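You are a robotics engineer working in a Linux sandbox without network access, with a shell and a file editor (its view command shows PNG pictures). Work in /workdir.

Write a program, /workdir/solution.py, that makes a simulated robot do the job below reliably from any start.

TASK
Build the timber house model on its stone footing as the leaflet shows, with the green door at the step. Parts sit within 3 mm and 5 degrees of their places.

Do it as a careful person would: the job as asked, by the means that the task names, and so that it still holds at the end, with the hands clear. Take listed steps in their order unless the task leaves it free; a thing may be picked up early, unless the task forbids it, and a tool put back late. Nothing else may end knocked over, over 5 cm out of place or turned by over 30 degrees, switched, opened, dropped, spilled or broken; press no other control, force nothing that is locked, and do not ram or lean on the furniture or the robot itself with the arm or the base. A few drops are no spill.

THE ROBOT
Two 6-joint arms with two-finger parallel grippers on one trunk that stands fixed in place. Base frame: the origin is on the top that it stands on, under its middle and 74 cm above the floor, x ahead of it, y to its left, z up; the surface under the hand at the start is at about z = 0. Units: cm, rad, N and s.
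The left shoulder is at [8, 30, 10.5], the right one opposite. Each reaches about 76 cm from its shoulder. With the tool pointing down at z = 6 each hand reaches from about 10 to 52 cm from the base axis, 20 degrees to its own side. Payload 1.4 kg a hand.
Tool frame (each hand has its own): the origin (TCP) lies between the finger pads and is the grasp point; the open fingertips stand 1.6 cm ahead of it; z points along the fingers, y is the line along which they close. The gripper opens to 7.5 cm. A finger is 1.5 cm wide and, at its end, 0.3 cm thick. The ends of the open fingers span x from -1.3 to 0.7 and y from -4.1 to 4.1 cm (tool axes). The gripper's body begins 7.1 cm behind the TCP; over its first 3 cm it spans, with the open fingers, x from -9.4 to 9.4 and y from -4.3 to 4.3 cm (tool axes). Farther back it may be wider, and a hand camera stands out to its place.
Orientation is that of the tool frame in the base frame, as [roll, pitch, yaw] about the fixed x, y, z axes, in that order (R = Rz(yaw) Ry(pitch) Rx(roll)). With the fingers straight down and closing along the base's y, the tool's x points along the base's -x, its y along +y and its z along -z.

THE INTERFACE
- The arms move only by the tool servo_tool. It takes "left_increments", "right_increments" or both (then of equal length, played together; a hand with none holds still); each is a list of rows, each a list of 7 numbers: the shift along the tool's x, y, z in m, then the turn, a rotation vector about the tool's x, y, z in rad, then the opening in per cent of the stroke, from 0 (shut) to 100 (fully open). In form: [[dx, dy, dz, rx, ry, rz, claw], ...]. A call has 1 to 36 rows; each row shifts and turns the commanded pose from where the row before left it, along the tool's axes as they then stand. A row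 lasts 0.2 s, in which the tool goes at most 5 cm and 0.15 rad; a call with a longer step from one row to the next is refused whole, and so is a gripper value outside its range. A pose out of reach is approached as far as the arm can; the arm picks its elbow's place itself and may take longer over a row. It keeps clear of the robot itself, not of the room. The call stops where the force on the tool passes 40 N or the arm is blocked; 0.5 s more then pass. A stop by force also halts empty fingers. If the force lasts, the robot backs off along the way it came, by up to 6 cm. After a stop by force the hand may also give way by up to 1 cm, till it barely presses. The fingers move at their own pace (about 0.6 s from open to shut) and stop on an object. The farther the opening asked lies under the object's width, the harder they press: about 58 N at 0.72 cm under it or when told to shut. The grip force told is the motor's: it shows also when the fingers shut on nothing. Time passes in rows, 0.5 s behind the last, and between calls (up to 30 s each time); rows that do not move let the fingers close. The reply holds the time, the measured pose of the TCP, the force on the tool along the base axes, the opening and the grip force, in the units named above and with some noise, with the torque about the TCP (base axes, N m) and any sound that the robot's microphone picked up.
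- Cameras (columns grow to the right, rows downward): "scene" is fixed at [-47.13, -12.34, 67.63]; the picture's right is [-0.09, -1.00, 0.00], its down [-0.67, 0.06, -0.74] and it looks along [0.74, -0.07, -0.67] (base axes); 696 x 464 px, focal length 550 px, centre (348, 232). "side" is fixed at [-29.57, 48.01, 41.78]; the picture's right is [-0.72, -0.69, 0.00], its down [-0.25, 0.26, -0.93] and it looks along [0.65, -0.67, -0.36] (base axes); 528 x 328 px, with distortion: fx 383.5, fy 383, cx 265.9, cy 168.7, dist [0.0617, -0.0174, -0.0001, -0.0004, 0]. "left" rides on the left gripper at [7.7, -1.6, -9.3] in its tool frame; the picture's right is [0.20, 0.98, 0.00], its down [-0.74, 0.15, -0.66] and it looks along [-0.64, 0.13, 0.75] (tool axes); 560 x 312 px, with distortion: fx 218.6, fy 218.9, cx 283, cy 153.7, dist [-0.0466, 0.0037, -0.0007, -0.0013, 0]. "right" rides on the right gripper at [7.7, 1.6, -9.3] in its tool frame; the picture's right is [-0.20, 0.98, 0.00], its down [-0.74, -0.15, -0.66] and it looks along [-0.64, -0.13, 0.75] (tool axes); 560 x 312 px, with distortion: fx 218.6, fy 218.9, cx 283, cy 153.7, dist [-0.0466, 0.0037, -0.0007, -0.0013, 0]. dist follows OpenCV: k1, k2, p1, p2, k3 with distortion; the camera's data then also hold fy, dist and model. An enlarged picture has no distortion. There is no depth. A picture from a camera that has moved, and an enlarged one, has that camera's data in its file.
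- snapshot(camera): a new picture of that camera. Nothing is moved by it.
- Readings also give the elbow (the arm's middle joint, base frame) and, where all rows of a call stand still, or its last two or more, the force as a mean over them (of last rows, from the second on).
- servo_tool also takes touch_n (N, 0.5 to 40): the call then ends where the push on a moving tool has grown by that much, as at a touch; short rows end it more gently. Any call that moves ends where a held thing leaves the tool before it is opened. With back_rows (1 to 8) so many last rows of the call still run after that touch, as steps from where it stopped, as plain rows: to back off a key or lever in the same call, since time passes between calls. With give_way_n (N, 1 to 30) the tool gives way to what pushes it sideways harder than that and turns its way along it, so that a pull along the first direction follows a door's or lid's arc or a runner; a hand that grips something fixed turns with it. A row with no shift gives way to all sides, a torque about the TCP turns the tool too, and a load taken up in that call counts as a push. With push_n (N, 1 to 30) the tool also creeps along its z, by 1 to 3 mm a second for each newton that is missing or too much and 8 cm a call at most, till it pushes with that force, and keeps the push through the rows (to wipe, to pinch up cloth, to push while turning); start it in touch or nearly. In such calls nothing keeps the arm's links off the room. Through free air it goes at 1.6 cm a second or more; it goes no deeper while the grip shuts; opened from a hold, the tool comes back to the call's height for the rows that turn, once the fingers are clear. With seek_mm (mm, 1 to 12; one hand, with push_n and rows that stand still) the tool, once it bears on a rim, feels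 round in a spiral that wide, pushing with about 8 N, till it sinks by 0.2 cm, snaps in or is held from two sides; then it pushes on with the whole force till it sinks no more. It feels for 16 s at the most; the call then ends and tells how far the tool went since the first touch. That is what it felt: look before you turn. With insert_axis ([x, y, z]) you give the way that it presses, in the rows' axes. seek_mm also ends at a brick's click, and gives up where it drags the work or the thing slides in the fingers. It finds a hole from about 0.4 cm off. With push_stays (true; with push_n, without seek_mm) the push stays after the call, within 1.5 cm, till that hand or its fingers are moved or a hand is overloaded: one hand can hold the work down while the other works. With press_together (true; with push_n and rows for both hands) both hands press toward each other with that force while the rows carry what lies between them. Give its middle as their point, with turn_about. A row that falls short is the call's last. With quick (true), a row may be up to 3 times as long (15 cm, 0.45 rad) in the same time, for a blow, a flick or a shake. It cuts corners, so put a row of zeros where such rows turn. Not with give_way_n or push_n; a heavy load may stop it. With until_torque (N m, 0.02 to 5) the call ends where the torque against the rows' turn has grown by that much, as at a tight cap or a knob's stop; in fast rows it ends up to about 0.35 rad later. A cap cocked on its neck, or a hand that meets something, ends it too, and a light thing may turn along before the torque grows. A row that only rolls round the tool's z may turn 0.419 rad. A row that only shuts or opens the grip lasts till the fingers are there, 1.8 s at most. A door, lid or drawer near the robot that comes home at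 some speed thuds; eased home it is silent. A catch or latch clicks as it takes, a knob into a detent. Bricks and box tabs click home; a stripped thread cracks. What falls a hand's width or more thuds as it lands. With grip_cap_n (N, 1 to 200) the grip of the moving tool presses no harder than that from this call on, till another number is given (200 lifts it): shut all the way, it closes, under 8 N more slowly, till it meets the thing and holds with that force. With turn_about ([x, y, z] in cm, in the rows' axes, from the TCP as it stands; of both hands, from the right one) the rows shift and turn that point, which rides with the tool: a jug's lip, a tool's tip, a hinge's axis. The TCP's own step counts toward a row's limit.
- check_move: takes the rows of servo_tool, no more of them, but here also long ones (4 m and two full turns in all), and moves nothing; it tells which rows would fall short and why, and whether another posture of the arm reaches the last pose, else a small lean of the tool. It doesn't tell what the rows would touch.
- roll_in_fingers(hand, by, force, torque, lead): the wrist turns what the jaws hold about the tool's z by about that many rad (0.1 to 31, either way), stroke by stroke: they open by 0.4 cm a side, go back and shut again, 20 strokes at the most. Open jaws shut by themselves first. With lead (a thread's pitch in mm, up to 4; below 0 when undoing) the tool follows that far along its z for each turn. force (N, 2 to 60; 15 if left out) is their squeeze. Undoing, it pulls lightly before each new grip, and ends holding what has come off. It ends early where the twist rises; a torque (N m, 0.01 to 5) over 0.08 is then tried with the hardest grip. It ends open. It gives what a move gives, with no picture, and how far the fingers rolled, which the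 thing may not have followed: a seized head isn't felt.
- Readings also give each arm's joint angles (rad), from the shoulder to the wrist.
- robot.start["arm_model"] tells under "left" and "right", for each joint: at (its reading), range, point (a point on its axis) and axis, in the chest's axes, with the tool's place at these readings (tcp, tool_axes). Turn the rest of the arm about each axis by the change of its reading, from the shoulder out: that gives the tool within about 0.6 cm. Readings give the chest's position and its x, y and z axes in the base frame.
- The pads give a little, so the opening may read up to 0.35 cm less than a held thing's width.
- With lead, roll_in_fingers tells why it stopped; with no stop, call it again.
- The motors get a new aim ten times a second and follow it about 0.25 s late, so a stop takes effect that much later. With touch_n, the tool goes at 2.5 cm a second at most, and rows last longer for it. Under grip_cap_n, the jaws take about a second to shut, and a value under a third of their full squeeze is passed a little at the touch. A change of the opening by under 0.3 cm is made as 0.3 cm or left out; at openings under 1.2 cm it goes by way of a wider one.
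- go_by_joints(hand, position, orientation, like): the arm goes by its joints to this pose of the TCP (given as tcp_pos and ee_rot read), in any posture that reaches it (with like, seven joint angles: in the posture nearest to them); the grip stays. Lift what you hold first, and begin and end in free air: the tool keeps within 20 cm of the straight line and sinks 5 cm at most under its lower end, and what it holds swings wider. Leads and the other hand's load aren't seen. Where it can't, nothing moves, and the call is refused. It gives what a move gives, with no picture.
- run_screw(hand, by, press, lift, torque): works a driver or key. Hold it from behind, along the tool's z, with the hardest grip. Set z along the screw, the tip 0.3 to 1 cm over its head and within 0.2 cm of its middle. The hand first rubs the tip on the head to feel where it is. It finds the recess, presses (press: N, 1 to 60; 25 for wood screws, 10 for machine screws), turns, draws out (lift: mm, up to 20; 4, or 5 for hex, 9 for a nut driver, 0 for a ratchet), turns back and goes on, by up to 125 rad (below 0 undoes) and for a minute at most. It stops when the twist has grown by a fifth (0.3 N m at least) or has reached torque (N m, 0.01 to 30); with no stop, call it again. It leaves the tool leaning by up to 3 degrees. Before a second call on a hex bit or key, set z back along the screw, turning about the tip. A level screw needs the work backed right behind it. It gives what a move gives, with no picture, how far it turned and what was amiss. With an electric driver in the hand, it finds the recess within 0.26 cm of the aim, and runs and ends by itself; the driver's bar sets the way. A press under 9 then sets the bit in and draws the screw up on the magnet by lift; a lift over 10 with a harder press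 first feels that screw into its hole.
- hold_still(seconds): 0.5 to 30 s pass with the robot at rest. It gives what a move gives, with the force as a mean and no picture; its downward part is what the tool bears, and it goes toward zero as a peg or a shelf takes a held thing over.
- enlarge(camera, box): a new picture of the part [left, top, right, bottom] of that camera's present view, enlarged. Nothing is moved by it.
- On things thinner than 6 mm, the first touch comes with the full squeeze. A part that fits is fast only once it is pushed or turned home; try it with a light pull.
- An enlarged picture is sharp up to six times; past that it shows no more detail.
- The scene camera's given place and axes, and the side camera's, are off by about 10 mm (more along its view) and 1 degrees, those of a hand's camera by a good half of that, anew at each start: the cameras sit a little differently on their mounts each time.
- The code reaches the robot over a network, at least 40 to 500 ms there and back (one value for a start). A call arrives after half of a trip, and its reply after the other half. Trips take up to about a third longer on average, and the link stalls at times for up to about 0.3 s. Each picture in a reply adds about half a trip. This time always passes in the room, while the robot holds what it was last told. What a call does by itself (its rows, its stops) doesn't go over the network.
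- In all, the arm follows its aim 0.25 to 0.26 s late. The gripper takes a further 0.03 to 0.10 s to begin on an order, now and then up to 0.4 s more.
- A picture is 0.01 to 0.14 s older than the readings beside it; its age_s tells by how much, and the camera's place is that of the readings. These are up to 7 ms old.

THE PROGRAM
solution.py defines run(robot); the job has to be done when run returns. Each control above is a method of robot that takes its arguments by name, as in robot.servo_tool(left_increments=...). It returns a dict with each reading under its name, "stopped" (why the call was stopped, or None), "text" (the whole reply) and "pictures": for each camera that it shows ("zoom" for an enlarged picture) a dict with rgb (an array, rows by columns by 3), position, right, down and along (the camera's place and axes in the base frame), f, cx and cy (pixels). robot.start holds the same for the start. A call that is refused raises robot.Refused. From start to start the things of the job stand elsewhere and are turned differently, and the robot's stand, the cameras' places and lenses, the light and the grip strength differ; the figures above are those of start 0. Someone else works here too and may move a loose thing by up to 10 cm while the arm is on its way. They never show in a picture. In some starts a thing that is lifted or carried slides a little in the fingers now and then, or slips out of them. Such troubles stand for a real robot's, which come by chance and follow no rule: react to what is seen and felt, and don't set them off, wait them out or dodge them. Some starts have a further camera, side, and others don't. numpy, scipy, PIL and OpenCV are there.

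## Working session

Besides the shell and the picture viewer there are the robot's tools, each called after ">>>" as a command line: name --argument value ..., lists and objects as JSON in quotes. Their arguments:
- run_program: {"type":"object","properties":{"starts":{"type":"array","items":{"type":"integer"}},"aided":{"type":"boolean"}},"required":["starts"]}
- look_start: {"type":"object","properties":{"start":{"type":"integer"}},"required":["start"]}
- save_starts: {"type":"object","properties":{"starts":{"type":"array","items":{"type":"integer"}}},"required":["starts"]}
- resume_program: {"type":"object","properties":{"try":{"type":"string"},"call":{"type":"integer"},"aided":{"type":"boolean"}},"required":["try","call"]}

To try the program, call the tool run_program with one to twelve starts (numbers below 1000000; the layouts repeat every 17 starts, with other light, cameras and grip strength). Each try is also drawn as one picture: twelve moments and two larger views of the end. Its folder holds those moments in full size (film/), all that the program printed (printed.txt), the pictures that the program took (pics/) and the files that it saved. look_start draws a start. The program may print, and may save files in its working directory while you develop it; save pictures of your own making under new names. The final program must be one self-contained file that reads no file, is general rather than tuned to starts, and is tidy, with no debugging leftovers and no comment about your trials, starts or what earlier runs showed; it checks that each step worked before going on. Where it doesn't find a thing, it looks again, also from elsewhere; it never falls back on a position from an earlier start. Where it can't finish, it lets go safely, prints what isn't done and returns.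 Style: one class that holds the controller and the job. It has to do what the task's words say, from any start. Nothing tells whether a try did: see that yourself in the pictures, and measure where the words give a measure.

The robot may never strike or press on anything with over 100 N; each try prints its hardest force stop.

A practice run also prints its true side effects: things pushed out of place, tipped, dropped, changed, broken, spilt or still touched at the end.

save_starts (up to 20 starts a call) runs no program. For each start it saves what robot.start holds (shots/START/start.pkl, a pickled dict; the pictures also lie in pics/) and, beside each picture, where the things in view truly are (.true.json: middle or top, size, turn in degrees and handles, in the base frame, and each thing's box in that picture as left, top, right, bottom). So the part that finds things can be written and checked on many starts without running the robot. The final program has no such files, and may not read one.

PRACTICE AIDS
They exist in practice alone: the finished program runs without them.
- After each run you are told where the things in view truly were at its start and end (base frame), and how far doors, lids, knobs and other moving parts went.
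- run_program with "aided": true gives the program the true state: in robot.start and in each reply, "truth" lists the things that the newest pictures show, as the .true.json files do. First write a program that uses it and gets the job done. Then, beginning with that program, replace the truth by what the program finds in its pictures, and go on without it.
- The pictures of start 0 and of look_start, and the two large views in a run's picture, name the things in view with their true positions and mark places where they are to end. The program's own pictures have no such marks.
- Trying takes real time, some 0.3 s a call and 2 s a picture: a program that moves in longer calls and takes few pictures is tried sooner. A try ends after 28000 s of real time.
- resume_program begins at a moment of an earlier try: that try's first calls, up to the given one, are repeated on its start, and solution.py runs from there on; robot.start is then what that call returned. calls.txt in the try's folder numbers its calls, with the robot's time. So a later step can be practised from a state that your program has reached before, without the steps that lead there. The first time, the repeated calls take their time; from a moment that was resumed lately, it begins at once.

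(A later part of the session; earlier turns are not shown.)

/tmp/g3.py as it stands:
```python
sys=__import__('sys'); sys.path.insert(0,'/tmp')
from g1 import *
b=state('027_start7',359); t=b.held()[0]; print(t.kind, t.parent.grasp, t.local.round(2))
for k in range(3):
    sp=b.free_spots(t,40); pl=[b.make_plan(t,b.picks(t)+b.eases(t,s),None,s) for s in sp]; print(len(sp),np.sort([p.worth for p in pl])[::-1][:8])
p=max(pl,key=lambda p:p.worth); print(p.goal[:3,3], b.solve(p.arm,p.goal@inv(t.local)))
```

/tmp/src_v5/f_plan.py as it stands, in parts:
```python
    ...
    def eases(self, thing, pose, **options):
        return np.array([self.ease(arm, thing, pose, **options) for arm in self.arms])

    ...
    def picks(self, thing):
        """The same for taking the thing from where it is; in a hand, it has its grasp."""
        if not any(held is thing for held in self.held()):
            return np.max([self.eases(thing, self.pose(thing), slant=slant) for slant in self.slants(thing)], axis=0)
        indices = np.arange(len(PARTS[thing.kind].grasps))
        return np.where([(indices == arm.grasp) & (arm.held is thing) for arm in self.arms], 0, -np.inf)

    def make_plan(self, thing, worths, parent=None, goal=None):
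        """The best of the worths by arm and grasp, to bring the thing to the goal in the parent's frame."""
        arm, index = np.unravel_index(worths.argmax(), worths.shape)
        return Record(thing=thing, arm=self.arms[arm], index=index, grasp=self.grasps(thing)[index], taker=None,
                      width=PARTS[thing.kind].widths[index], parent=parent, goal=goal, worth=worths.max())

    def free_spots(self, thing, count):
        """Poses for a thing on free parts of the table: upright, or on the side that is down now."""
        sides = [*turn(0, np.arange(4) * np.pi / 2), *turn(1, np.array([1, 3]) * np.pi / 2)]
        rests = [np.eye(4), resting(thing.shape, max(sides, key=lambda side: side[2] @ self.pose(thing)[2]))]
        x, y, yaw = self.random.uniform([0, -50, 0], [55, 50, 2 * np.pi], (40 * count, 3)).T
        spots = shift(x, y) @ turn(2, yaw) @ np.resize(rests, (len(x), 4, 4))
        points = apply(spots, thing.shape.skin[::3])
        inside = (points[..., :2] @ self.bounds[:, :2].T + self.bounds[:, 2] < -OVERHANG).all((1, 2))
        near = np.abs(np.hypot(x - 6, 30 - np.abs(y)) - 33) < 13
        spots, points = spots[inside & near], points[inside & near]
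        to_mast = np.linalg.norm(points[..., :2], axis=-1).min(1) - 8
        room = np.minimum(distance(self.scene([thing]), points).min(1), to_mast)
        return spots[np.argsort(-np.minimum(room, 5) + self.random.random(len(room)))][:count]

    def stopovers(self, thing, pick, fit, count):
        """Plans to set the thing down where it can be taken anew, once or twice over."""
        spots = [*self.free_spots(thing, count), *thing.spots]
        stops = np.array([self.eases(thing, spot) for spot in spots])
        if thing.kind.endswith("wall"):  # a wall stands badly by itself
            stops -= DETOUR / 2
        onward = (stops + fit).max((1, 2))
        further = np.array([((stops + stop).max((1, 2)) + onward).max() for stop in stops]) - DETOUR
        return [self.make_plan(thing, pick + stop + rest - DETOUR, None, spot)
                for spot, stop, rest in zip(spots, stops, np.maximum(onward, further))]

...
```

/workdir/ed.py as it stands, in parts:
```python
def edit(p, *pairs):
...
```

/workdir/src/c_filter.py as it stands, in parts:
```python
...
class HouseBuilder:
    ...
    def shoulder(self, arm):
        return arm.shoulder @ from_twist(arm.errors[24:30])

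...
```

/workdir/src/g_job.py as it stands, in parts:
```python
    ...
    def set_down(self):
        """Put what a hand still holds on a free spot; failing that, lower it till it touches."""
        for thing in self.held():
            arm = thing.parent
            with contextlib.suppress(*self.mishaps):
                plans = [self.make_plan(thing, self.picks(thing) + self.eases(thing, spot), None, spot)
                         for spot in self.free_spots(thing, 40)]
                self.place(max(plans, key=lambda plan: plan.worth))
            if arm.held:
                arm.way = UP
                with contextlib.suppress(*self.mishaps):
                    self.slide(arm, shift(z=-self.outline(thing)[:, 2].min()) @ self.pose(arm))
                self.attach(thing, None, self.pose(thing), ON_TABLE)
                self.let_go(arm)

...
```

```bash
cd /workdir && python3 - <<'EOF'
from ed import edit
edit('src/f_plan.py',
('''    def free_spots(self, thing, count):
        """Poses for a thing on free parts of the table: upright, or on the side that is down now."""
''','''    def free_spots(self, thing, pick, count):
        """Poses for a thing on the free table, near an arm that can pick it: upright, or the same side down as now."""
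'''),
("""        near = np.abs(np.hypot(x - 6, 30 - np.abs(y)) - 33) < 13
""","""        shoulders = [arm.shoulder[:2, 3] for arm, worths in zip(self.arms, pick) if np.isfinite(worths).any()]
        near = (np.abs(cdist(np.c_[x, y], shoulders) - 33) < 13).any(1)
"""),
("np.argsort(-np.minimum(room, 5) + self.random.random(len(room)))][:count]","np.argsort(-np.minimum(room, 5) + 1.5 * self.random.random(len(room)))][:count]"),
("self.free_spots(thing, count), *thing.spots","self.free_spots(thing, pick, count), *thing.spots"))
edit('src/g_job.py',
("""                plans = [self.make_plan(thing, self.picks(thing) + self.eases(thing, spot), None, spot)
                         for spot in self.free_spots(thing, 40)]
""","""                pick = self.picks(thing)
                plans = [self.make_plan(thing, pick + self.eases(thing, spot), None, spot)
                         for spot in self.free_spots(thing, pick, 100)]
"""))
edit('/tmp/g3.py',("b.free_spots(t,40)","b.free_spots(t,b.picks(t),40)"))
EOF
./py /tmp/g3.py | tail -4; cat /tmp/o1.txt /tmp/o2.txt | grep -E "029"; ps aux | grep l6 | wc -l; tail -3 /tmp/o1.txt /tmp/o2.txt
```

```text
40 [3.69 3.69 3.66 3.62 3.5  3.39 3.37 2.73]
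40 [3.69 3.68 3.63 3.57 3.55 3.54 3.5  3.5 ]
40 [3.69 3.69 3.68 3.67 3.66 3.63 3.61 3.52]
[7.99 9.74 0.  ] [-1.67 -0.27  2.41  1.01  0.01  1.73]
3tail: option used in invalid context -- 3
```

```bash
cd /workdir && sleep 500; cat /tmp/o1.txt /tmp/o2.txt | grep -E "029"; ps aux | grep l6 | wc -l; ./mk drop
```

```text
029_start68 ['leaf s70', 'chimney e0.0 s6 '] 
029_start70 ['leaf s53', 'chimney e0.2 s8 '] 
029_start73 ['leaf s52', 'post e0.8 s13 BAD', 'chimney e0.3 s11 '] 
029_start77 ['leaf s64'] 
029_start80 ['leaf s68'] 
029_start83 ['leaf s55', 'chimney e0.3 s4 '] 
029_start69 ['leaf s63', 'chimney e0.1 s12 '] 
029_start72 ['leaf s44', 'chimney e0.3 s8 '] 
029_start75 ['leaf s78', 'chimney e0.2 s11 '] 
029_start79 ['leaf s44', 'chimney e0.3 s11 '] 
029_start82 ['chim s4'] 
029_start84 ['leaf s69'] 
1
```

>>> run_program --starts '[2,4,6,9,11,12,14,16]' --aided true

```text
start 2: the program ran to its end; ended at 1264 s after 673 calls; force stops 0; side effects: none; picture: runs/030_start2/film.png
truly, at the start (base frame, cm): stone footing middle [33.0, 16.0, 1.3], turned -82.0 degrees; corner post middle [22.2, 29.7, 4.9], turned -108.0 degrees; corner post middle [16.7, 28.9, 4.9], turned 38.0 degrees; corner post middle [17.4, 39.3, 4.9], turned -73.0 degrees; corner post middle [20.2, 48.8, 4.9], turned -23.0 degrees; window wall middle [39.9, 42.8, 3.9], turned 6.0 degrees; end wall middle [40.6, 37.3, 3.9], turned 6.0 degrees; end wall middle [39.3, 48.3, 3.9], turned 6.0 degrees; door wall middle [38.7, 53.7, 3.9], turned 6.0 degrees; wall plate middle [12.5, 5.4, 0.5], turned -95.0 degrees; wall plate middle [19.2, -2.4, 0.5], turned -88.0 degrees; gable middle [40.8, -0.4, 2.3], turned -87.0 degrees; gable middle [41.4, -6.6, 2.3],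 turned -89.0 degrees; ridge beam middle [31.5, -12.8, 2.6], turned -77.0 degrees; roof middle [49.6, -20.4, 3.2], turned -123.0 degrees; chimney middle [35.1, -26.0, 1.5], turned -111.0 degrees
truly, at the end (base frame, cm): stone footing middle [33.0, 16.0, 1.3], turned -82.0 degrees; corner post middle [27.4, 28.2, 1.0], turned -104.0 degrees; corner post middle [16.7, 28.9, 4.9], turned 38.0 degrees; corner post middle [17.4, 39.3, 4.9], turned -73.0 degrees; corner post middle [20.2, 48.8, 4.9], turned -23.0 degrees; window wall middle [39.9, 42.8, 3.9], turned 6.0 degrees; end wall middle [33.8, 30.9, 0.3], turned -20.0 degrees; end wall middle [39.3, 48.3, 3.9], turned 6.0 degrees; door wall middle [17.6, 10.0, 3.3], turned -37.0 degrees; wall plate middle [9.4, 9.1, 0.5], turned -17.0 degrees; wall plate middle [19.2, -2.4, 0.5], turned -88.0 degrees; gable middle [40.5, 4.4, 0.8], turned 93.0 degrees; gable middle [27.9, 39.8, 2.3], turned -2.0 degrees; ridge beam middle [28.7, -17.0, 2.6], turned -81.0 degrees; roof middle [30.2, 29.3, 5.6], turned 11.0 degrees; chimney middle [25.6, -0.6, 1.5], turned 166.0 degrees
gable:ok plate:ok door wall:ok end wall:ok ridge beam:ok chimney:ok roof:ok END troubles 2 call 673 clock 1264 cpu 562

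start 4: the program ran to its end; ended at 1486 s after 793 calls; force stops 0; side effects: none; picture: runs/030_start4/film.png
truly, at the start (base frame, cm): stone footing middle [37.5, 13.5, 1.3], turned -88.0 degrees; corner post middle [24.6, 28.9, 4.9], turned -124.0 degrees; corner post middle [17.3, 37.4, 4.9], turned 30.0 degrees; corner post middle [16.5, 42.1, 4.9], turned -61.0 degrees; corner post middle [13.7, 48.5, 4.9], turned 32.0 degrees; window wall middle [36.3, 41.1, 3.9], turned -1.0 degrees; end wall middle [36.2, 35.6, 3.9], turned -1.0 degrees; end wall middle [36.4, 46.6, 3.9], turned -1.0 degrees; door wall middle [36.5, 52.1, 3.9], turned -1.0 degrees; wall plate middle [16.8, -9.1, 0.5], turned -54.0 degrees; wall plate middle [26.4, -9.8, 0.5], turned -90.0 degrees; gable middle [39.3, 0.2, 2.3], turned -89.0 degrees; gable middle [42.5, -10.4, 2.3], turned -87.0 degrees; ridge beam middle [32.3, -10.8, 2.6], turned -74.0 degrees; roof middle [48.1, -23.8, 3.2], turned -77.0 degrees; chimney middle [17.7, -21.9, 1.5], turned -89.0 degrees
truly, at the end (base frame, cm): stone footing middle [37.5, 13.5, 1.3], turned -88.0 degrees; corner post middle [30.2, 31.9, 1.0], turned 104.0 degrees; corner post middle [17.3, 37.4, 4.9], turned 30.0 degrees; corner post middle [16.5, 42.1, 4.9], turned -61.0 degrees; corner post middle [13.7, 48.5, 4.9], turned 32.0 degrees; window wall middle [36.3, 41.3, 3.9], turned -1.0 degrees; end wall middle [36.1, 35.7, 3.9], turned -1.0 degrees; end wall middle [36.4, 46.6, 3.9], turned -1.0 degrees; door wall middle [19.1, -1.3, 3.3], turned -68.0 degrees; wall plate middle [33.7, 26.1, 0.5], turned -7.0 degrees; wall plate middle [26.0, -9.7, 0.5], turned -94.0 degrees; gable middle [17.8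, 9.1, 2.3], turned -87.0 degrees; gable middle [42.5, -10.4, 2.3], turned -87.0 degrees; ridge beam middle [9.3, 2.5, 2.6], turned -81.0 degrees; roof middle [35.6, 33.3, 6.1], turned -2.0 degrees; chimney middle [22.3, 14.2, 1.5], turned 32.0 degrees
roof:ok chimney:ok gable:ok end wall:FAIL door wall:ok ridge beam:ok plate:ok END troubles 2 call 793 clock 1486 cpu 537

start 6: the program ran to its end; ended at 1958 s after 831 calls; force stops 0; side effects: none; picture: runs/030_start6/film.png
truly, at the start (base frame, cm): stone footing middle [38.3, 15.4, 1.3], turned -111.0 degrees; corner post middle [17.1, 23.7, 4.9], turned -99.0 degrees; corner post middle [24.3, 38.1, 4.9], turned 26.0 degrees; corner post middle [31.1, 43.1, 4.9], turned -125.0 degrees; corner post middle [31.8, 55.0, 4.9], turned 25.0 degrees; window wall middle [42.7, 37.1, 3.9], turned 14.0 degrees; end wall middle [44.0, 31.7, 3.9], turned 14.0 degrees; end wall middle [41.4, 42.4, 3.9], turned 14.0 degrees; door wall middle [40.1, 47.8, 3.9], turned 14.0 degrees; wall plate middle [15.4, -9.9, 0.5], turned -68.0 degrees; wall plate middle [25.1, -10.1, 0.5], turned -95.0 degrees; gable middle [38.6, -0.4, 2.3], turned -94.0 degrees; gable middle [39.4, -7.4, 2.3], turned -83.0 degrees; ridge beam middle [28.9, -8.5, 2.6], turned -90.0 degrees; roof middle [42.6, -22.2, 3.2], turned -112.0 degrees; chimney middle [29.1, -26.9, 1.5], turned -125.0 degrees
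truly, at the end (base frame, cm): stone footing middle [38.3, 15.4, 1.3], turned -111.0 degrees; corner post middle [17.1, 23.7, 4.9], turned -99.0 degrees; corner post middle [24.3, 38.1, 4.9], turned 26.0 degrees; corner post middle [31.1, 43.1, 4.9], turned -125.0 degrees; corner post middle [31.8, 55.0, 4.9], turned 25.0 degrees; window wall middle [34.9, -22.2, 3.3], turned -100.0 degrees; end wall middle [14.7, 11.8, 3.3], turned -39.0 degrees; end wall middle [41.4, 42.5, 3.9], turned 14.0 degrees; door wall middle [40.1, 47.8, 3.9], turned 14.0 degrees; wall plate middle [15.0, -10.5, 0.5], turned -56.0 degrees; wall plate middle [25.1, -10.1, 0.5], turned -95.0 degrees; gable middle [38.6, -0.4, 2.3], turned -94.0 degrees; gable middle [29.7, 33.0, 2.3], turned -14.0 degrees; ridge beam middle [29.3, -10.3, 2.6], turned -96.0 degrees; roof middle [22.9, -11.6, 4.4], turned 172.0 degrees; chimney middle [23.9, 47.5, 1.5], turned -118.0 degrees
roof:ok plate:FAIL window wall:ok ridge beam:FAIL end wall:ok gable:ok chimney:ok END troubles 2 call 831 clock 1955 cpu 708

start 9: the program ran to its end; ended at 1313 s after 735 calls; force stops 0; side effects: none; picture: runs/030_start9/film.png
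truly, at the start (base frame, cm): stone footing middle [35.6, 14.9, 1.3], turned -67.0 degrees; corner post middle [14.5, 21.9, 4.9], turned -68.0 degrees; corner post middle [28.5, 30.8, 4.9], turned -6.0 degrees; corner post middle [18.7, 36.5, 4.9], turned -128.0 degrees; corner post middle [28.1, 51.6, 4.9], turned -23.0 degrees; window wall middle [36.3, 42.9, 3.9], turned -6.0 degrees; end wall middle [35.7, 37.4, 3.9], turned -6.0 degrees; end wall middle [36.9, 48.3, 3.9], turned -6.0 degrees; door wall middle [37.5, 53.8, 3.9], turned -6.0 degrees; wall plate middle [18.3, -0.7, 0.5], turned -78.0 degrees; wall plate middle [24.4, -7.1, 0.5], turned -96.0 degrees; gable middle [41.3, -1.3, 2.3], turned -103.0 degrees; gable middle [37.5, -7.0, 2.3], turned -91.0 degrees; ridge beam middle [29.5, -8.0, 2.6], turned -90.0 degrees; roof middle [50.3, -23.9, 3.2], turned -112.0 degrees; chimney middle [30.4, -23.7, 1.5], turned -129.0 degrees
truly, at the end (base frame, cm): stone footing middle [35.6, 14.9, 1.3], turned -67.0 degrees; corner post middle [14.5, 21.9, 4.9], turned -68.0 degrees; corner post middle [28.5, 30.8, 4.9], turned -6.0 degrees; corner post middle [18.7, 36.5, 4.9], turned -128.0 degrees; corner post middle [28.1, 51.6, 4.9], turned -23.0 degrees; window wall middle [36.3, 42.8, 3.9], turned -6.0 degrees; end wall middle [14.4, -2.3, 3.3], turned -133.0 degrees; end wall middle [36.9, 48.3, 3.9], turned -6.0 degrees; door wall middle [49.0, -16.5, 3.3], turned -104.0 degrees; wall plate middle [14.6, 11.4, 0.5], turned -36.0 degrees; wall plate middle [24.4, -7.1, 0.5], turned -96.0 degrees; gable middle [38.9, -21.2, 2.3], turned -12.0 degrees; gable middle [37.5, -7.0, 2.3], turned -91.0 degrees; ridge beam middle [34.3, 0.8, 2.6], turned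 -150.0 degrees; roof middle [29.7, -13.5, 8.6], turned 34.0 degrees; chimney middle [31.0, -29.9, 1.1], turned -90.0 degrees
ridge beam:FAIL chimney:ok plate:nodrop roof:ok end wall:ok door wall:ok gable:ok END troubles 2 call 735 clock 1313 cpu 565

start 11: the program ran to its end; ended at 1586 s after 817 calls; force stops 0; side effects: none; picture: runs/030_start11/film.png
truly, at the start (base frame, cm): stone footing middle [39.2, 13.1, 1.3], turned -100.0 degrees; corner post middle [19.1, 17.6, 4.9], turned -65.0 degrees; corner post middle [21.0, 26.0, 4.9], turned -19.0 degrees; corner post middle [25.7, 30.3, 4.9], turned -64.0 degrees; corner post middle [12.8, 35.6, 4.9], turned 0.0 degrees; window wall middle [38.3, 38.4, 3.9], turned -8.0 degrees; end wall middle [37.5, 32.9, 3.9], turned -8.0 degrees; end wall middle [39.1, 43.8, 3.9], turned -8.0 degrees; door wall middle [39.9, 49.3, 3.9], turned -8.0 degrees; wall plate middle [17.6, -8.0, 0.5], turned -97.0 degrees; wall plate middle [24.7, -13.7, 0.5], turned -90.0 degrees; gable middle [38.9, -1.2, 2.3], turned -91.0 degrees; gable middle [37.5, -6.3, 2.3], turned -105.0 degrees; ridge beam middle [28.8, -12.7, 2.6], turned -89.0 degrees; roof middle [48.5, -24.0, 3.2], turned -80.0 degrees; chimney middle [36.2, -27.2, 1.5], turned -60.0 degrees
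truly, at the end (base frame, cm): stone footing middle [39.2, 13.1, 1.3], turned -100.0 degrees; corner post middle [19.1, 17.6, 4.9], turned -65.0 degrees; corner post middle [21.0, 26.0, 4.9], turned -19.0 degrees; corner post middle [25.7, 30.3, 4.9], turned -64.0 degrees; corner post middle [12.8, 35.6, 4.9], turned 0.0 degrees; window wall middle [37.9, 38.4, 3.9], turned -8.0 degrees; end wall middle [37.5, 32.9, 3.9], turned -8.0 degrees; end wall middle [27.5, 20.8, 3.3], turned 66.0 degrees; door wall middle [23.7, 41.4, 3.3], turned 32.0 degrees; wall plate middle [18.1, -7.7, 0.5], turned -90.0 degrees; gable middle [8.2, 7.8, 2.3], turned -138.0 degrees; gable middle [37.5, -6.3, 2.3], turned -105.0 degrees; ridge beam middle [14.0, 11.0, 2.6], turned 134.0 degrees; roof middle [23.1, -18.0, 3.2], turned 97.0 degrees; chimney middle [36.5, -26.3, 1.5], turned -21.0 degrees; wall holder middle [38.6, 41.1, 1.1], turned -98.0 degrees
ridge beam:ok door wall:ok roof:ok chimney:ok gable:nodrop plate:FAIL end wall:ok END troubles 2 call 817 clock 1585 cpu 676

start 12: the program ran to its end; ended at 1169 s after 614 calls; force stops 0; side effects: none; picture: runs/030_start12/film.png
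truly, at the start (base frame, cm): stone footing middle [40.8, 14.6, 1.3], turned -95.0 degrees; corner post middle [27.6, 23.8, 4.9], turned -66.0 degrees; corner post middle [28.0, 32.3, 4.9], turned 0.0 degrees; corner post middle [17.9, 43.6, 4.9], turned -122.0 degrees; corner post middle [14.6, 50.6, 4.9], turned 13.0 degrees; window wall middle [41.4, 39.4, 3.9], turned 32.0 degrees; end wall middle [44.3, 34.7, 3.9], turned 32.0 degrees; end wall middle [38.5, 44.0, 3.9], turned 32.0 degrees; door wall middle [35.6, 48.7, 3.9], turned 32.0 degrees; wall plate middle [11.3, -2.9, 0.5], turned -87.0 degrees; wall plate middle [21.4, -0.7, 0.5], turned -56.0 degrees; gable middle [43.7, -0.8, 2.3], turned -82.0 degrees; gable middle [42.3, -8.0, 2.3], turned -97.0 degrees; ridge beam middle [31.8, -8.1, 2.6], turned -87.0 degrees; roof middle [48.7, -21.4, 3.2], turned -97.0 degrees; chimney middle [16.6, -14.6, 1.5], turned -101.0 degrees
truly, at the end (base frame, cm): stone footing middle [40.8, 14.6, 1.3], turned -95.0 degrees; corner post middle [27.6, 23.8, 4.9], turned -66.0 degrees; corner post middle [28.0, 32.3, 4.9], turned 0.0 degrees; corner post middle [17.9, 43.6, 4.9], turned -122.0 degrees; corner post middle [14.6, 50.6, 4.9], turned 13.0 degrees; window wall middle [44.4, 26.4, 1.5], turned -7.0 degrees; end wall middle [45.1, 34.6, 3.9], turned 37.0 degrees; end wall middle [24.7, 40.2, 3.3], turned 106.0 degrees; door wall middle [35.2, 47.8, 3.9], turned 37.0 degrees; wall plate middle [11.3, -2.9, 0.5], turned -87.0 degrees; wall plate middle [21.4, -0.7, 0.5], turned -56.0 degrees; gable middle [44.0, 0.7, 0.8], turned 86.0 degrees; gable middle [41.3, -7.9, 2.3], turned -98.0 degrees; ridge beam middle [13.0, 11.6, 2.6], turned 7.0 degrees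; roof middle [25.1, 2.2, 8.6], turned 178.0 degrees; chimney middle [16.3, -5.4, 1.5], turned 103.0 degrees
window wall:FAIL roof:ok ridge beam:ok end wall:ok plate:FAIL chimney:ok gable:FAIL END troubles 3 call 614 clock 1169 cpu 459

start 14: the program ran to its end; ended at 1828 s after 752 calls; force stops 0; side effects: none; picture: runs/030_start14/film.png
truly, at the start (base frame, cm): stone footing middle [30.2, -13.0, 1.3], turned -36.0 degrees; corner post middle [12.1, -19.0, 4.9], turned -56.0 degrees; corner post middle [2.4, -9.2, 4.9], turned 13.0 degrees; corner post middle [1.1, -17.6, 4.9], turned -6.0 degrees; corner post middle [-2.0, -12.1, 4.9], turned 65.0 degrees; window wall middle [11.9, 4.6, 3.9], turned 38.0 degrees; end wall middle [15.4, 0.3, 3.9], turned 38.0 degrees; end wall middle [8.5, 8.9, 3.9], turned 38.0 degrees; door wall middle [5.1, 13.2, 3.9], turned 38.0 degrees; wall plate middle [26.5, -46.3, 0.5], turned -10.0 degrees; wall plate middle [29.3, -34.2, 0.5], turned -34.0 degrees; gable middle [42.9, -22.4, 2.3], turned -58.0 degrees; gable middle [48.7, -28.7, 2.3], turned -48.0 degrees; ridge beam middle [42.9, -36.8, 2.6], turned -45.0 degrees; roof middle [66.8, -29.8, 3.2], turned -49.0 degrees; house leaflet middle [48.7, 0.1, 13.3], turned -47.0 degrees
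truly, at the end (base frame, cm): stone footing middle [30.2, -13.0, 1.3], turned -36.0 degrees; corner post middle [12.1, -19.0, 4.9], turned -56.0 degrees; corner post middle [2.4, -9.2, 4.9], turned 13.0 degrees; corner post middle [1.1, -17.6, 4.9], turned -6.0 degrees; corner post middle [-2.0, -12.1, 4.9], turned 65.0 degrees; window wall middle [11.9, 4.6, 3.9], turned 38.0 degrees; end wall middle [15.4, 0.2, 3.9], turned 38.0 degrees; end wall middle [25.8, 23.3, 3.3], turned -119.0 degrees; door wall middle [24.5, 10.5, 3.3], turned 90.0 degrees; wall plate middle [26.5, -46.3, 0.5], turned -10.0 degrees; wall plate middle [27.4, -35.3, 0.5], turned -15.0 degrees; gable middle [42.9, -22.4, 2.3], turned -58.0 degrees; gable middle [43.0, -28.0, 2.4], turned -50.0 degrees; ridge beam middle [15.8, -7.1, 2.6], turned 46.0 degrees; roof middle [43.6, -31.5, 3.5], turned -80.0 degrees; chimney middle [31.1, -41.8, 1.5], turned 152.0 degrees
end wall:ok chimney:ok plate:ok ridge beam:ok roof:ok gable:FAIL door wall:ok END troubles 2 call 752 clock 1825 cpu 619

start 16: the program ran to its end; ended at 1680 s after 798 calls; force stops 0; side effects: none; picture: runs/030_start16/film.png
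truly, at the start (base frame, cm): stone footing middle [36.0, 14.1, 1.3], turned -83.0 degrees; corner post middle [29.5, 30.2, 4.9], turned -60.0 degrees; corner post middle [24.2, 30.7, 4.9], turned 15.0 degrees; corner post middle [19.2, 40.4, 4.9], turned -62.0 degrees; corner post middle [18.5, 53.1, 4.9], turned 9.0 degrees; window wall middle [41.1, 39.9, 3.9], turned 9.0 degrees; end wall middle [42.0, 34.4, 3.9], turned 9.0 degrees; end wall middle [40.3, 45.3, 3.9], turned 9.0 degrees; door wall middle [39.5, 50.7, 3.9], turned 9.0 degrees; wall plate middle [15.0, -7.0, 0.5], turned -72.0 degrees; wall plate middle [23.8, -7.1, 0.5], turned -88.0 degrees; gable middle [41.0, -1.9, 2.3], turned -91.0 degrees; gable middle [38.0, -8.0, 2.3], turned -79.0 degrees; ridge beam middle [28.9, -6.3, 2.6], turned -88.0 degrees; roof middle [43.2, -22.6, 3.2], turned -76.0 degrees; chimney middle [23.9, -18.5, 1.5], turned -113.0 degrees
truly, at the end (base frame, cm): stone footing middle [36.0, 14.1, 1.3], turned -83.0 degrees; corner post middle [29.5, 30.2, 4.9], turned -60.0 degrees; corner post middle [24.2, 30.7, 4.9], turned 15.0 degrees; corner post middle [19.2, 40.4, 4.9], turned -62.0 degrees; corner post middle [18.5, 53.1, 4.9], turned 9.0 degrees; window wall middle [42.1, 27.0, 1.6], turned -19.0 degrees; end wall middle [52.3, -26.0, 0.3], turned 54.0 degrees; end wall middle [40.3, 45.3, 3.9], turned 9.0 degrees; door wall middle [39.5, 50.7, 3.9], turned 9.0 degrees; wall plate middle [23.7, 48.7, 7.6], turned 169.0 degrees; wall plate middle [23.9, -7.1, 0.5], turned -88.0 degrees; gable middle [40.8, -1.8, 2.3], turned -90.0 degrees; gable middle [10.7, 9.2, 2.3], turned -91.0 degrees; ridge beam middle [22.3, 8.0, 2.6], turned -120.0 degrees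; roof middle [21.8, -9.3, 3.2], turned -104.0 degrees; chimney middle [23.7, -20.5, 1.1], turned -143.0 degrees
gable:nodrop end wall:ok chimney:ok window wall:FAIL roof:ok ridge beam:ok plate:ok END troubles 2 call 798 clock 1679 cpu 633
```

```bash
cd /workdir && ls && ls runs | tail -30 && wc -l src/*.py && cat sumdrop && cat exp/drop.py
```

```text
dev.py
ed.py
exp
lg
mk
mkfinal
mont.py
pics
py
runs
shots
show
solution.py
src
start0
sumdrop
v
026_start2
027_start1
027_start10
027_start13
027_start15
027_start3
027_start5
027_start7
027_start8
028_start0
029_start68
029_start69
029_start70
029_start72
029_start73
029_start75
029_start77
029_start79
029_start80
029_start82
029_start83
029_start84
030_start11
030_start12
030_start14
030_start16
030_start2
030_start4
030_start6
030_start9
   500 src/a_math.py
   181 src/b_pic.py
   301 src/c_filter.py
   263 src/d_move.py
   512 src/e_find.py
   171 src/f_plan.py
   306 src/g_job.py
  2234 total
#!/usr/bin/env python3
import sys,re
for run in sys.argv[1:]:
    t=open('/workdir/runs/%s/log.txt'%run).read(); print('==',run)
    for ev in t.split('#########')[1:]:
        out=[]
        for l in ev.split('\n'):
            if l.startswith('DROP'): out.append('DROP z%s'%l.split()[-1].strip(']'))
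            elif l.startswith('   ->'): m=re.findall(r'\[([^\]]*)\]',l); out.append('%s(%s|%s)'%('found' if 'True' in l else 'LOST',m[0].split()[2],' '.join(m[1].split())))
            elif l.startswith('REVIEW'): out.append('R:'+l.split()[1])
            elif l.startswith('PLAN'): out.append(('P' if 'pick' in l else 'H' if 'HANDOVER' in l else 'D' if 'direct' in l else 'S')+('m' if 'MAKESHIFT' in l else ''))
            elif l.startswith('TROUBLE') and 'dropped' not in l: out.append('!'+l[8:50].strip())
            elif l.startswith('VERDICT'): out.append(l.split()[-1])
        print('  ',ev.split('\n')[0].strip(),' '.join(out[1:]))


class Dropper(Dev):
    armed, fuse = None, 0

    def play(s, arm, aims, **options):
        if arm.held is not None and arm.held is s.armed and not options and np.abs(aims[-1] - arm.aim).max() > 0.02:
            if s.fuse < len(aims):
                HouseBuilder.play(s, arm, aims[:s.fuse + 1]); s.armed = None; held, arm.held = arm.held, None
                print('DROP', held.kind, s.pose(held)[:3, 3].round(1))
                s.set_gap(arm, arm.stance.gap + 0.8); s.play(arm, [arm.aim] * 3); s.set_gap(arm, 0); arm.held = held
                raise RuntimeError('dropped')
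            s.fuse -= len(aims)
        HouseBuilder.play(s, arm, aims, **options)

    def seek_anyhow(s, thing, views, near, reach):
        if s.surveyed:
            s.nd = getattr(s, 'nd', 0) + 1
            s.extra = (thing, views, near, reach); s.dump_state('seek_%d.pkl' % s.nd); s.extra = None; print('   seek dump', s.nd)
        return HouseBuilder.seek_anyhow(s, thing, views, near, reach)


class Scenario(Dropper):
    def build(s):
        for arm in s.arms: s.unfold(arm)
        s.survey(); R = np.random.default_rng(int(abs(s.pose(s.things[0])[0, 3]) * 1000)); s.verdicts = []
        for kind in R.permutation(['end wall', R.choice(['window wall', 'door wall']), 'plate', 'gable', 'ridge beam', 'roof', 'chimney']):
            kind = str(kind); thing = s.of_kind(kind)[R.integers(len(s.of_kind(kind)))]; place = next(p for k, p in STEPS if k == kind)
            s.armed, s.fuse, s.troubles, s.total, s.attempts = thing, int(R.integers(3, 22)), 0, 0, []; verdict = 'LONG'
            print('#########', kind, s.fuse)
            for k in range(16):
                try:
                    if s.troubles: s.recover()
                    print('=== call', s.robot.calls); s.dump_state(); s.review()
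                    plan = s.choose([thing], place)
                    print('PLAN', plan.thing.kind, 'place' if plan.arm.held else 'pick', plan.arm.name, round(plan.worth, 1), s.pose(plan.thing)[:3, 3].round(1), 'direct' if plan.parent else plan.goal[:3, 3].round(0), 'HANDOVER' if plan.taker else '', '' if PARTS[kind].firm[plan.index] else 'MAKESHIFT')
                    target = s.pose(plan.parent) @ plan.goal if plan.arm.held else s.pose(plan.thing)
                    s.attempts.append((plan.arm, target @ plan.grasp))
                    if not plan.arm.held: s.pick(plan)
                    elif plan.taker: s.hand_over(plan)
                    elif plan.parent and s.armed is None: verdict = 'ok'; break
                    elif plan.parent:
                        q = s.solve(plan.arm, shift(z=PARTS[kind].passes + HOVER) @ target @ plan.grasp); s.make_way(plan.arm, q); s.travel(plan.arm, q); s.fuse = 0
                        if s.armed is not None: s.armed = None; verdict = 'nodrop'; break
                    else: s.place(plan)
                    s.attempts.pop(); s.troubles = 0
                except (RuntimeError, s.robot.Refused) as trouble:
                    print('TROUBLE', trouble); s.troubles += 1
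                    if s.troubles > 4 or 'not found' in str(trouble) or (s.troubles > 2 and 'no grasp' in str(trouble)): verdict = 'FAIL'; break
            s.armed = None; print('VERDICT', kind, verdict); s.verdicts.append(kind + ':' + verdict)
            with contextlib.suppress(RuntimeError): s.recover()
            with contextlib.suppress(RuntimeError): s.set_down()
            if thing.spread is FALLING: s.remove(thing)

    def work(s):
        s.build(); print(' '.join(s.verdicts))
```

```bash
cd /workdir && ./sumdrop 030_start2 030_start4 030_start6 030_start9 030_start11 030_start12 030_start14 030_start16
```

```text
== 030_start2
   gable 3 DROP z2.3 D ok
   plate 12 D DROP z4.2 R:plate found(-0.|-0. -0. 1.) R:gable found(1.2|-0.99 -0. -0.17) P D ok
   door wall 4 DROP z3.1 D ok
   end wall 6 DROP z R:end found(0.|-0. 0. 1.) P D ok
   ridge beam 9 DROP z5.3 R:ridge found(-0.|0. 0. 1.) P D ok
   chimney 16 D DROP z13.6 R:chimney found(-0.|-0. -0. 1.) P D ok
   roof 21 D DROP z20.2 R:roof found(1.|0. 0.14 0.99) P D ok
== 030_start4
   roof 6 DROP z2.1 R:roof found(0.|0. 0. 1.) P D ok
   chimney 7 DROP z3.4 R:chimney found(0.|0. -0. 1.) P D ok
   gable 4 found(4.4|-0.15 0.45 0.88) P DROP z3.1 R:gable found(-0.|0. -0. 1.) P D ok
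   end wall 14 !no grasp brings the end wall to its place !no grasp brings the end wall to its place FAIL
   door wall 18 D DROP z12.6 R:door found(2.2|-0. 1. -0.) Pm Hm D ok
   ridge beam 12 D DROP z7.2 R:ridge found(-0.|0. 0. 1.) P D ok
   plate 13 D DROP z10.9 R:plate found(0.|-0. 0. 1.) P S R:post found(0.4|0.22 -0.14 0.96) P D ok
== 030_start6
   roof 15 D DROP z14.2 R:roof found(-0.|-0. -0. 1.) P S !the roof does not go in S !the roof has slid in the fingers S P D ok
   plate 11 found(-0.|0. 0. 1.) R:ridge LOST(-0.|-0. -0. 1.) !no grasp brings the plate to its place !no grasp brings the plate to its place !no grasp brings the plate to its place FAIL
   window wall 14 D DROP z9.2 R:window found(2.2|-0.36 -0.93 0.09) Pm Hm D ok
   ridge beam 14 found(1.4|-0.16 -0. 0.99) R:end found(0.6|0. -0.02 1.) !no grasp brings the ridge beam to its plac !no grasp brings the ridge beam to its plac !no grasp brings the ridge beam to its plac FAIL
   end wall 13 !the end wall is not where it was R:end found(0.6|0. -0.06 1.) P D DROP z9.6 R:end found(1.9|-0. 0. 1.) P D ok
   gable 20 D DROP z12.1 R:gable found(1.9|0. -0. 1.) P D ok
   chimney 7 DROP z2.5 R:chimney found(0.|-0. 0. 1.) P D ok
== 030_start9
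   ridge beam 16 D DROP z11.5 R:ridge found(1.1|-0.1 0.9 0.43) !no grasp brings the ridge beam to its plac !no grasp brings the ridge beam to its plac FAIL
   chimney 9 D DROP z3.3 R:chimney found(1.1|0. -1. -0.) P D ok
   plate 21 D nodrop
   roof 12 D DROP z14.3 R:roof found(-0.|-0. -0. 1.) R:chimney found(1.1|0. 1. -0.) P D ok
   end wall 16 D DROP z R:end found(2.|0. 0. 1.) P D ok
   door wall 15 D DROP z11.6 R:door found(0.8|-0.11 0.98 0.17) Pm Hm D ok
   gable 8 D DROP z3.7 R:gable found(-0.|0. 0. 1.) P D ok
== 030_start11
   ridge beam 13 D DROP z8.8 R:ridge found(0.6|0. 1. 0.) Pm !the ridge beam is not where it was R:ridge found(0.5|-0. -1. -0.01) Pm Hm D ok
   door wall 3 DROP z2.6 D ok
   roof 7 DROP z3.2 R:roof found(-0.|0. -0. 1.) P S P D ok
   chimney 5 found(0.|-0. -0. 1.) P DROP z3.1 R:chimney found(-0.|0. 0. 1.) P D ok
   gable 21 D nodrop
   plate 21 H DROP z6.1 R:roof found(0.|0. 0. 1.) R:plate found(0.5|-0. -0. 1.) P !the plate is not where it was R:plate found(0.|-0. 0. 1.) !no grasp brings the plate to its place FAIL
   end wall 12 D DROP z R:end found(0.|0. -0. 1.) P D ok
== 030_start12
   window wall 16 D DROP z11.9 R:window found(0.2|-0.01 -0.93 0.36) !no grasp brings the window wall to its pla !no grasp brings the window wall to its pla FAIL
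   roof 19 D DROP z R:roof found(1.3|-0.13 -0.02 0.99) P D ok
   ridge beam 10 DROP z5.7 R:ridge found(-0.|-0. -0. 1.) P D ok
   end wall 3 found(-0.|-0. 0. 1.) P DROP z2.7 D ok
   plate 20 found(0.|-0. 0. 1.) R:door found(0.6|-0. 0. 1.) !no grasp brings the plate to its place !no grasp brings the plate to its place !no grasp brings the plate to its place FAIL
   chimney 20 D DROP z18.1 R:chimney found(-0.1|0.01 0. 1.) P D ok
   gable 15 D DROP z8.2 R:gable found(1.2|-0.99 -0. -0.17) !no grasp brings the gable to its place !no grasp brings the gable to its place FAIL
== 030_start14
   end wall 5 DROP z3.8 R:end found(0.6|-0.01 -0. 1.) P D ok
   chimney 9 D DROP z3.4 R:chimney found(-0.|0. -0. 1.) P S P D ok
   plate 10 D DROP z R:plate found(-0.|0. -0. 1.) P D ok
   ridge beam 5 DROP z3.6 D ok
   roof 17 Sm DROP z5.1 R:roof found(0.|-0. -0. 1.) P D ok
   gable 20 LOST(-0.|0. 0. 1.) !no grasp brings the gable to its place !no grasp brings the gable to its place !no grasp brings the gable to its place FAIL
   door wall 19 D DROP z R:door found(2.3|-0. -1. -0.) Pm Hm D ok
== 030_start16
   gable 21 D nodrop
   end wall 12 D DROP z9.4 R:end found(0.3|-0. 1. -0.) Pm Hm D ok
   chimney 5 DROP z2.6 R:end found(0.3|-0. 1. -0.) R:chimney found(1.1|-0. -1. -0.) P D ok
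   window wall 19 D DROP z8.1 R:window found(0.1|-0. 0.91 0.41) !no grasp brings the window wall to its pla !no grasp brings the window wall to its pla FAIL
   roof 13 D DROP z10.7 R:roof found(0.|-0. -0. 1.) P D ok
   ridge beam 4 LOST(0.9|-0. -1. 0.01) P DROP z2.6 D ok
   plate 20 found(0.|-0. -0. 1.) R:plate found(0.|0. -0. 1.) R:chimney found(1.1|0. 1. 0.) P D DROP z12.2 R:plate found(2.|-0. 0.01 1.) P D ok
```

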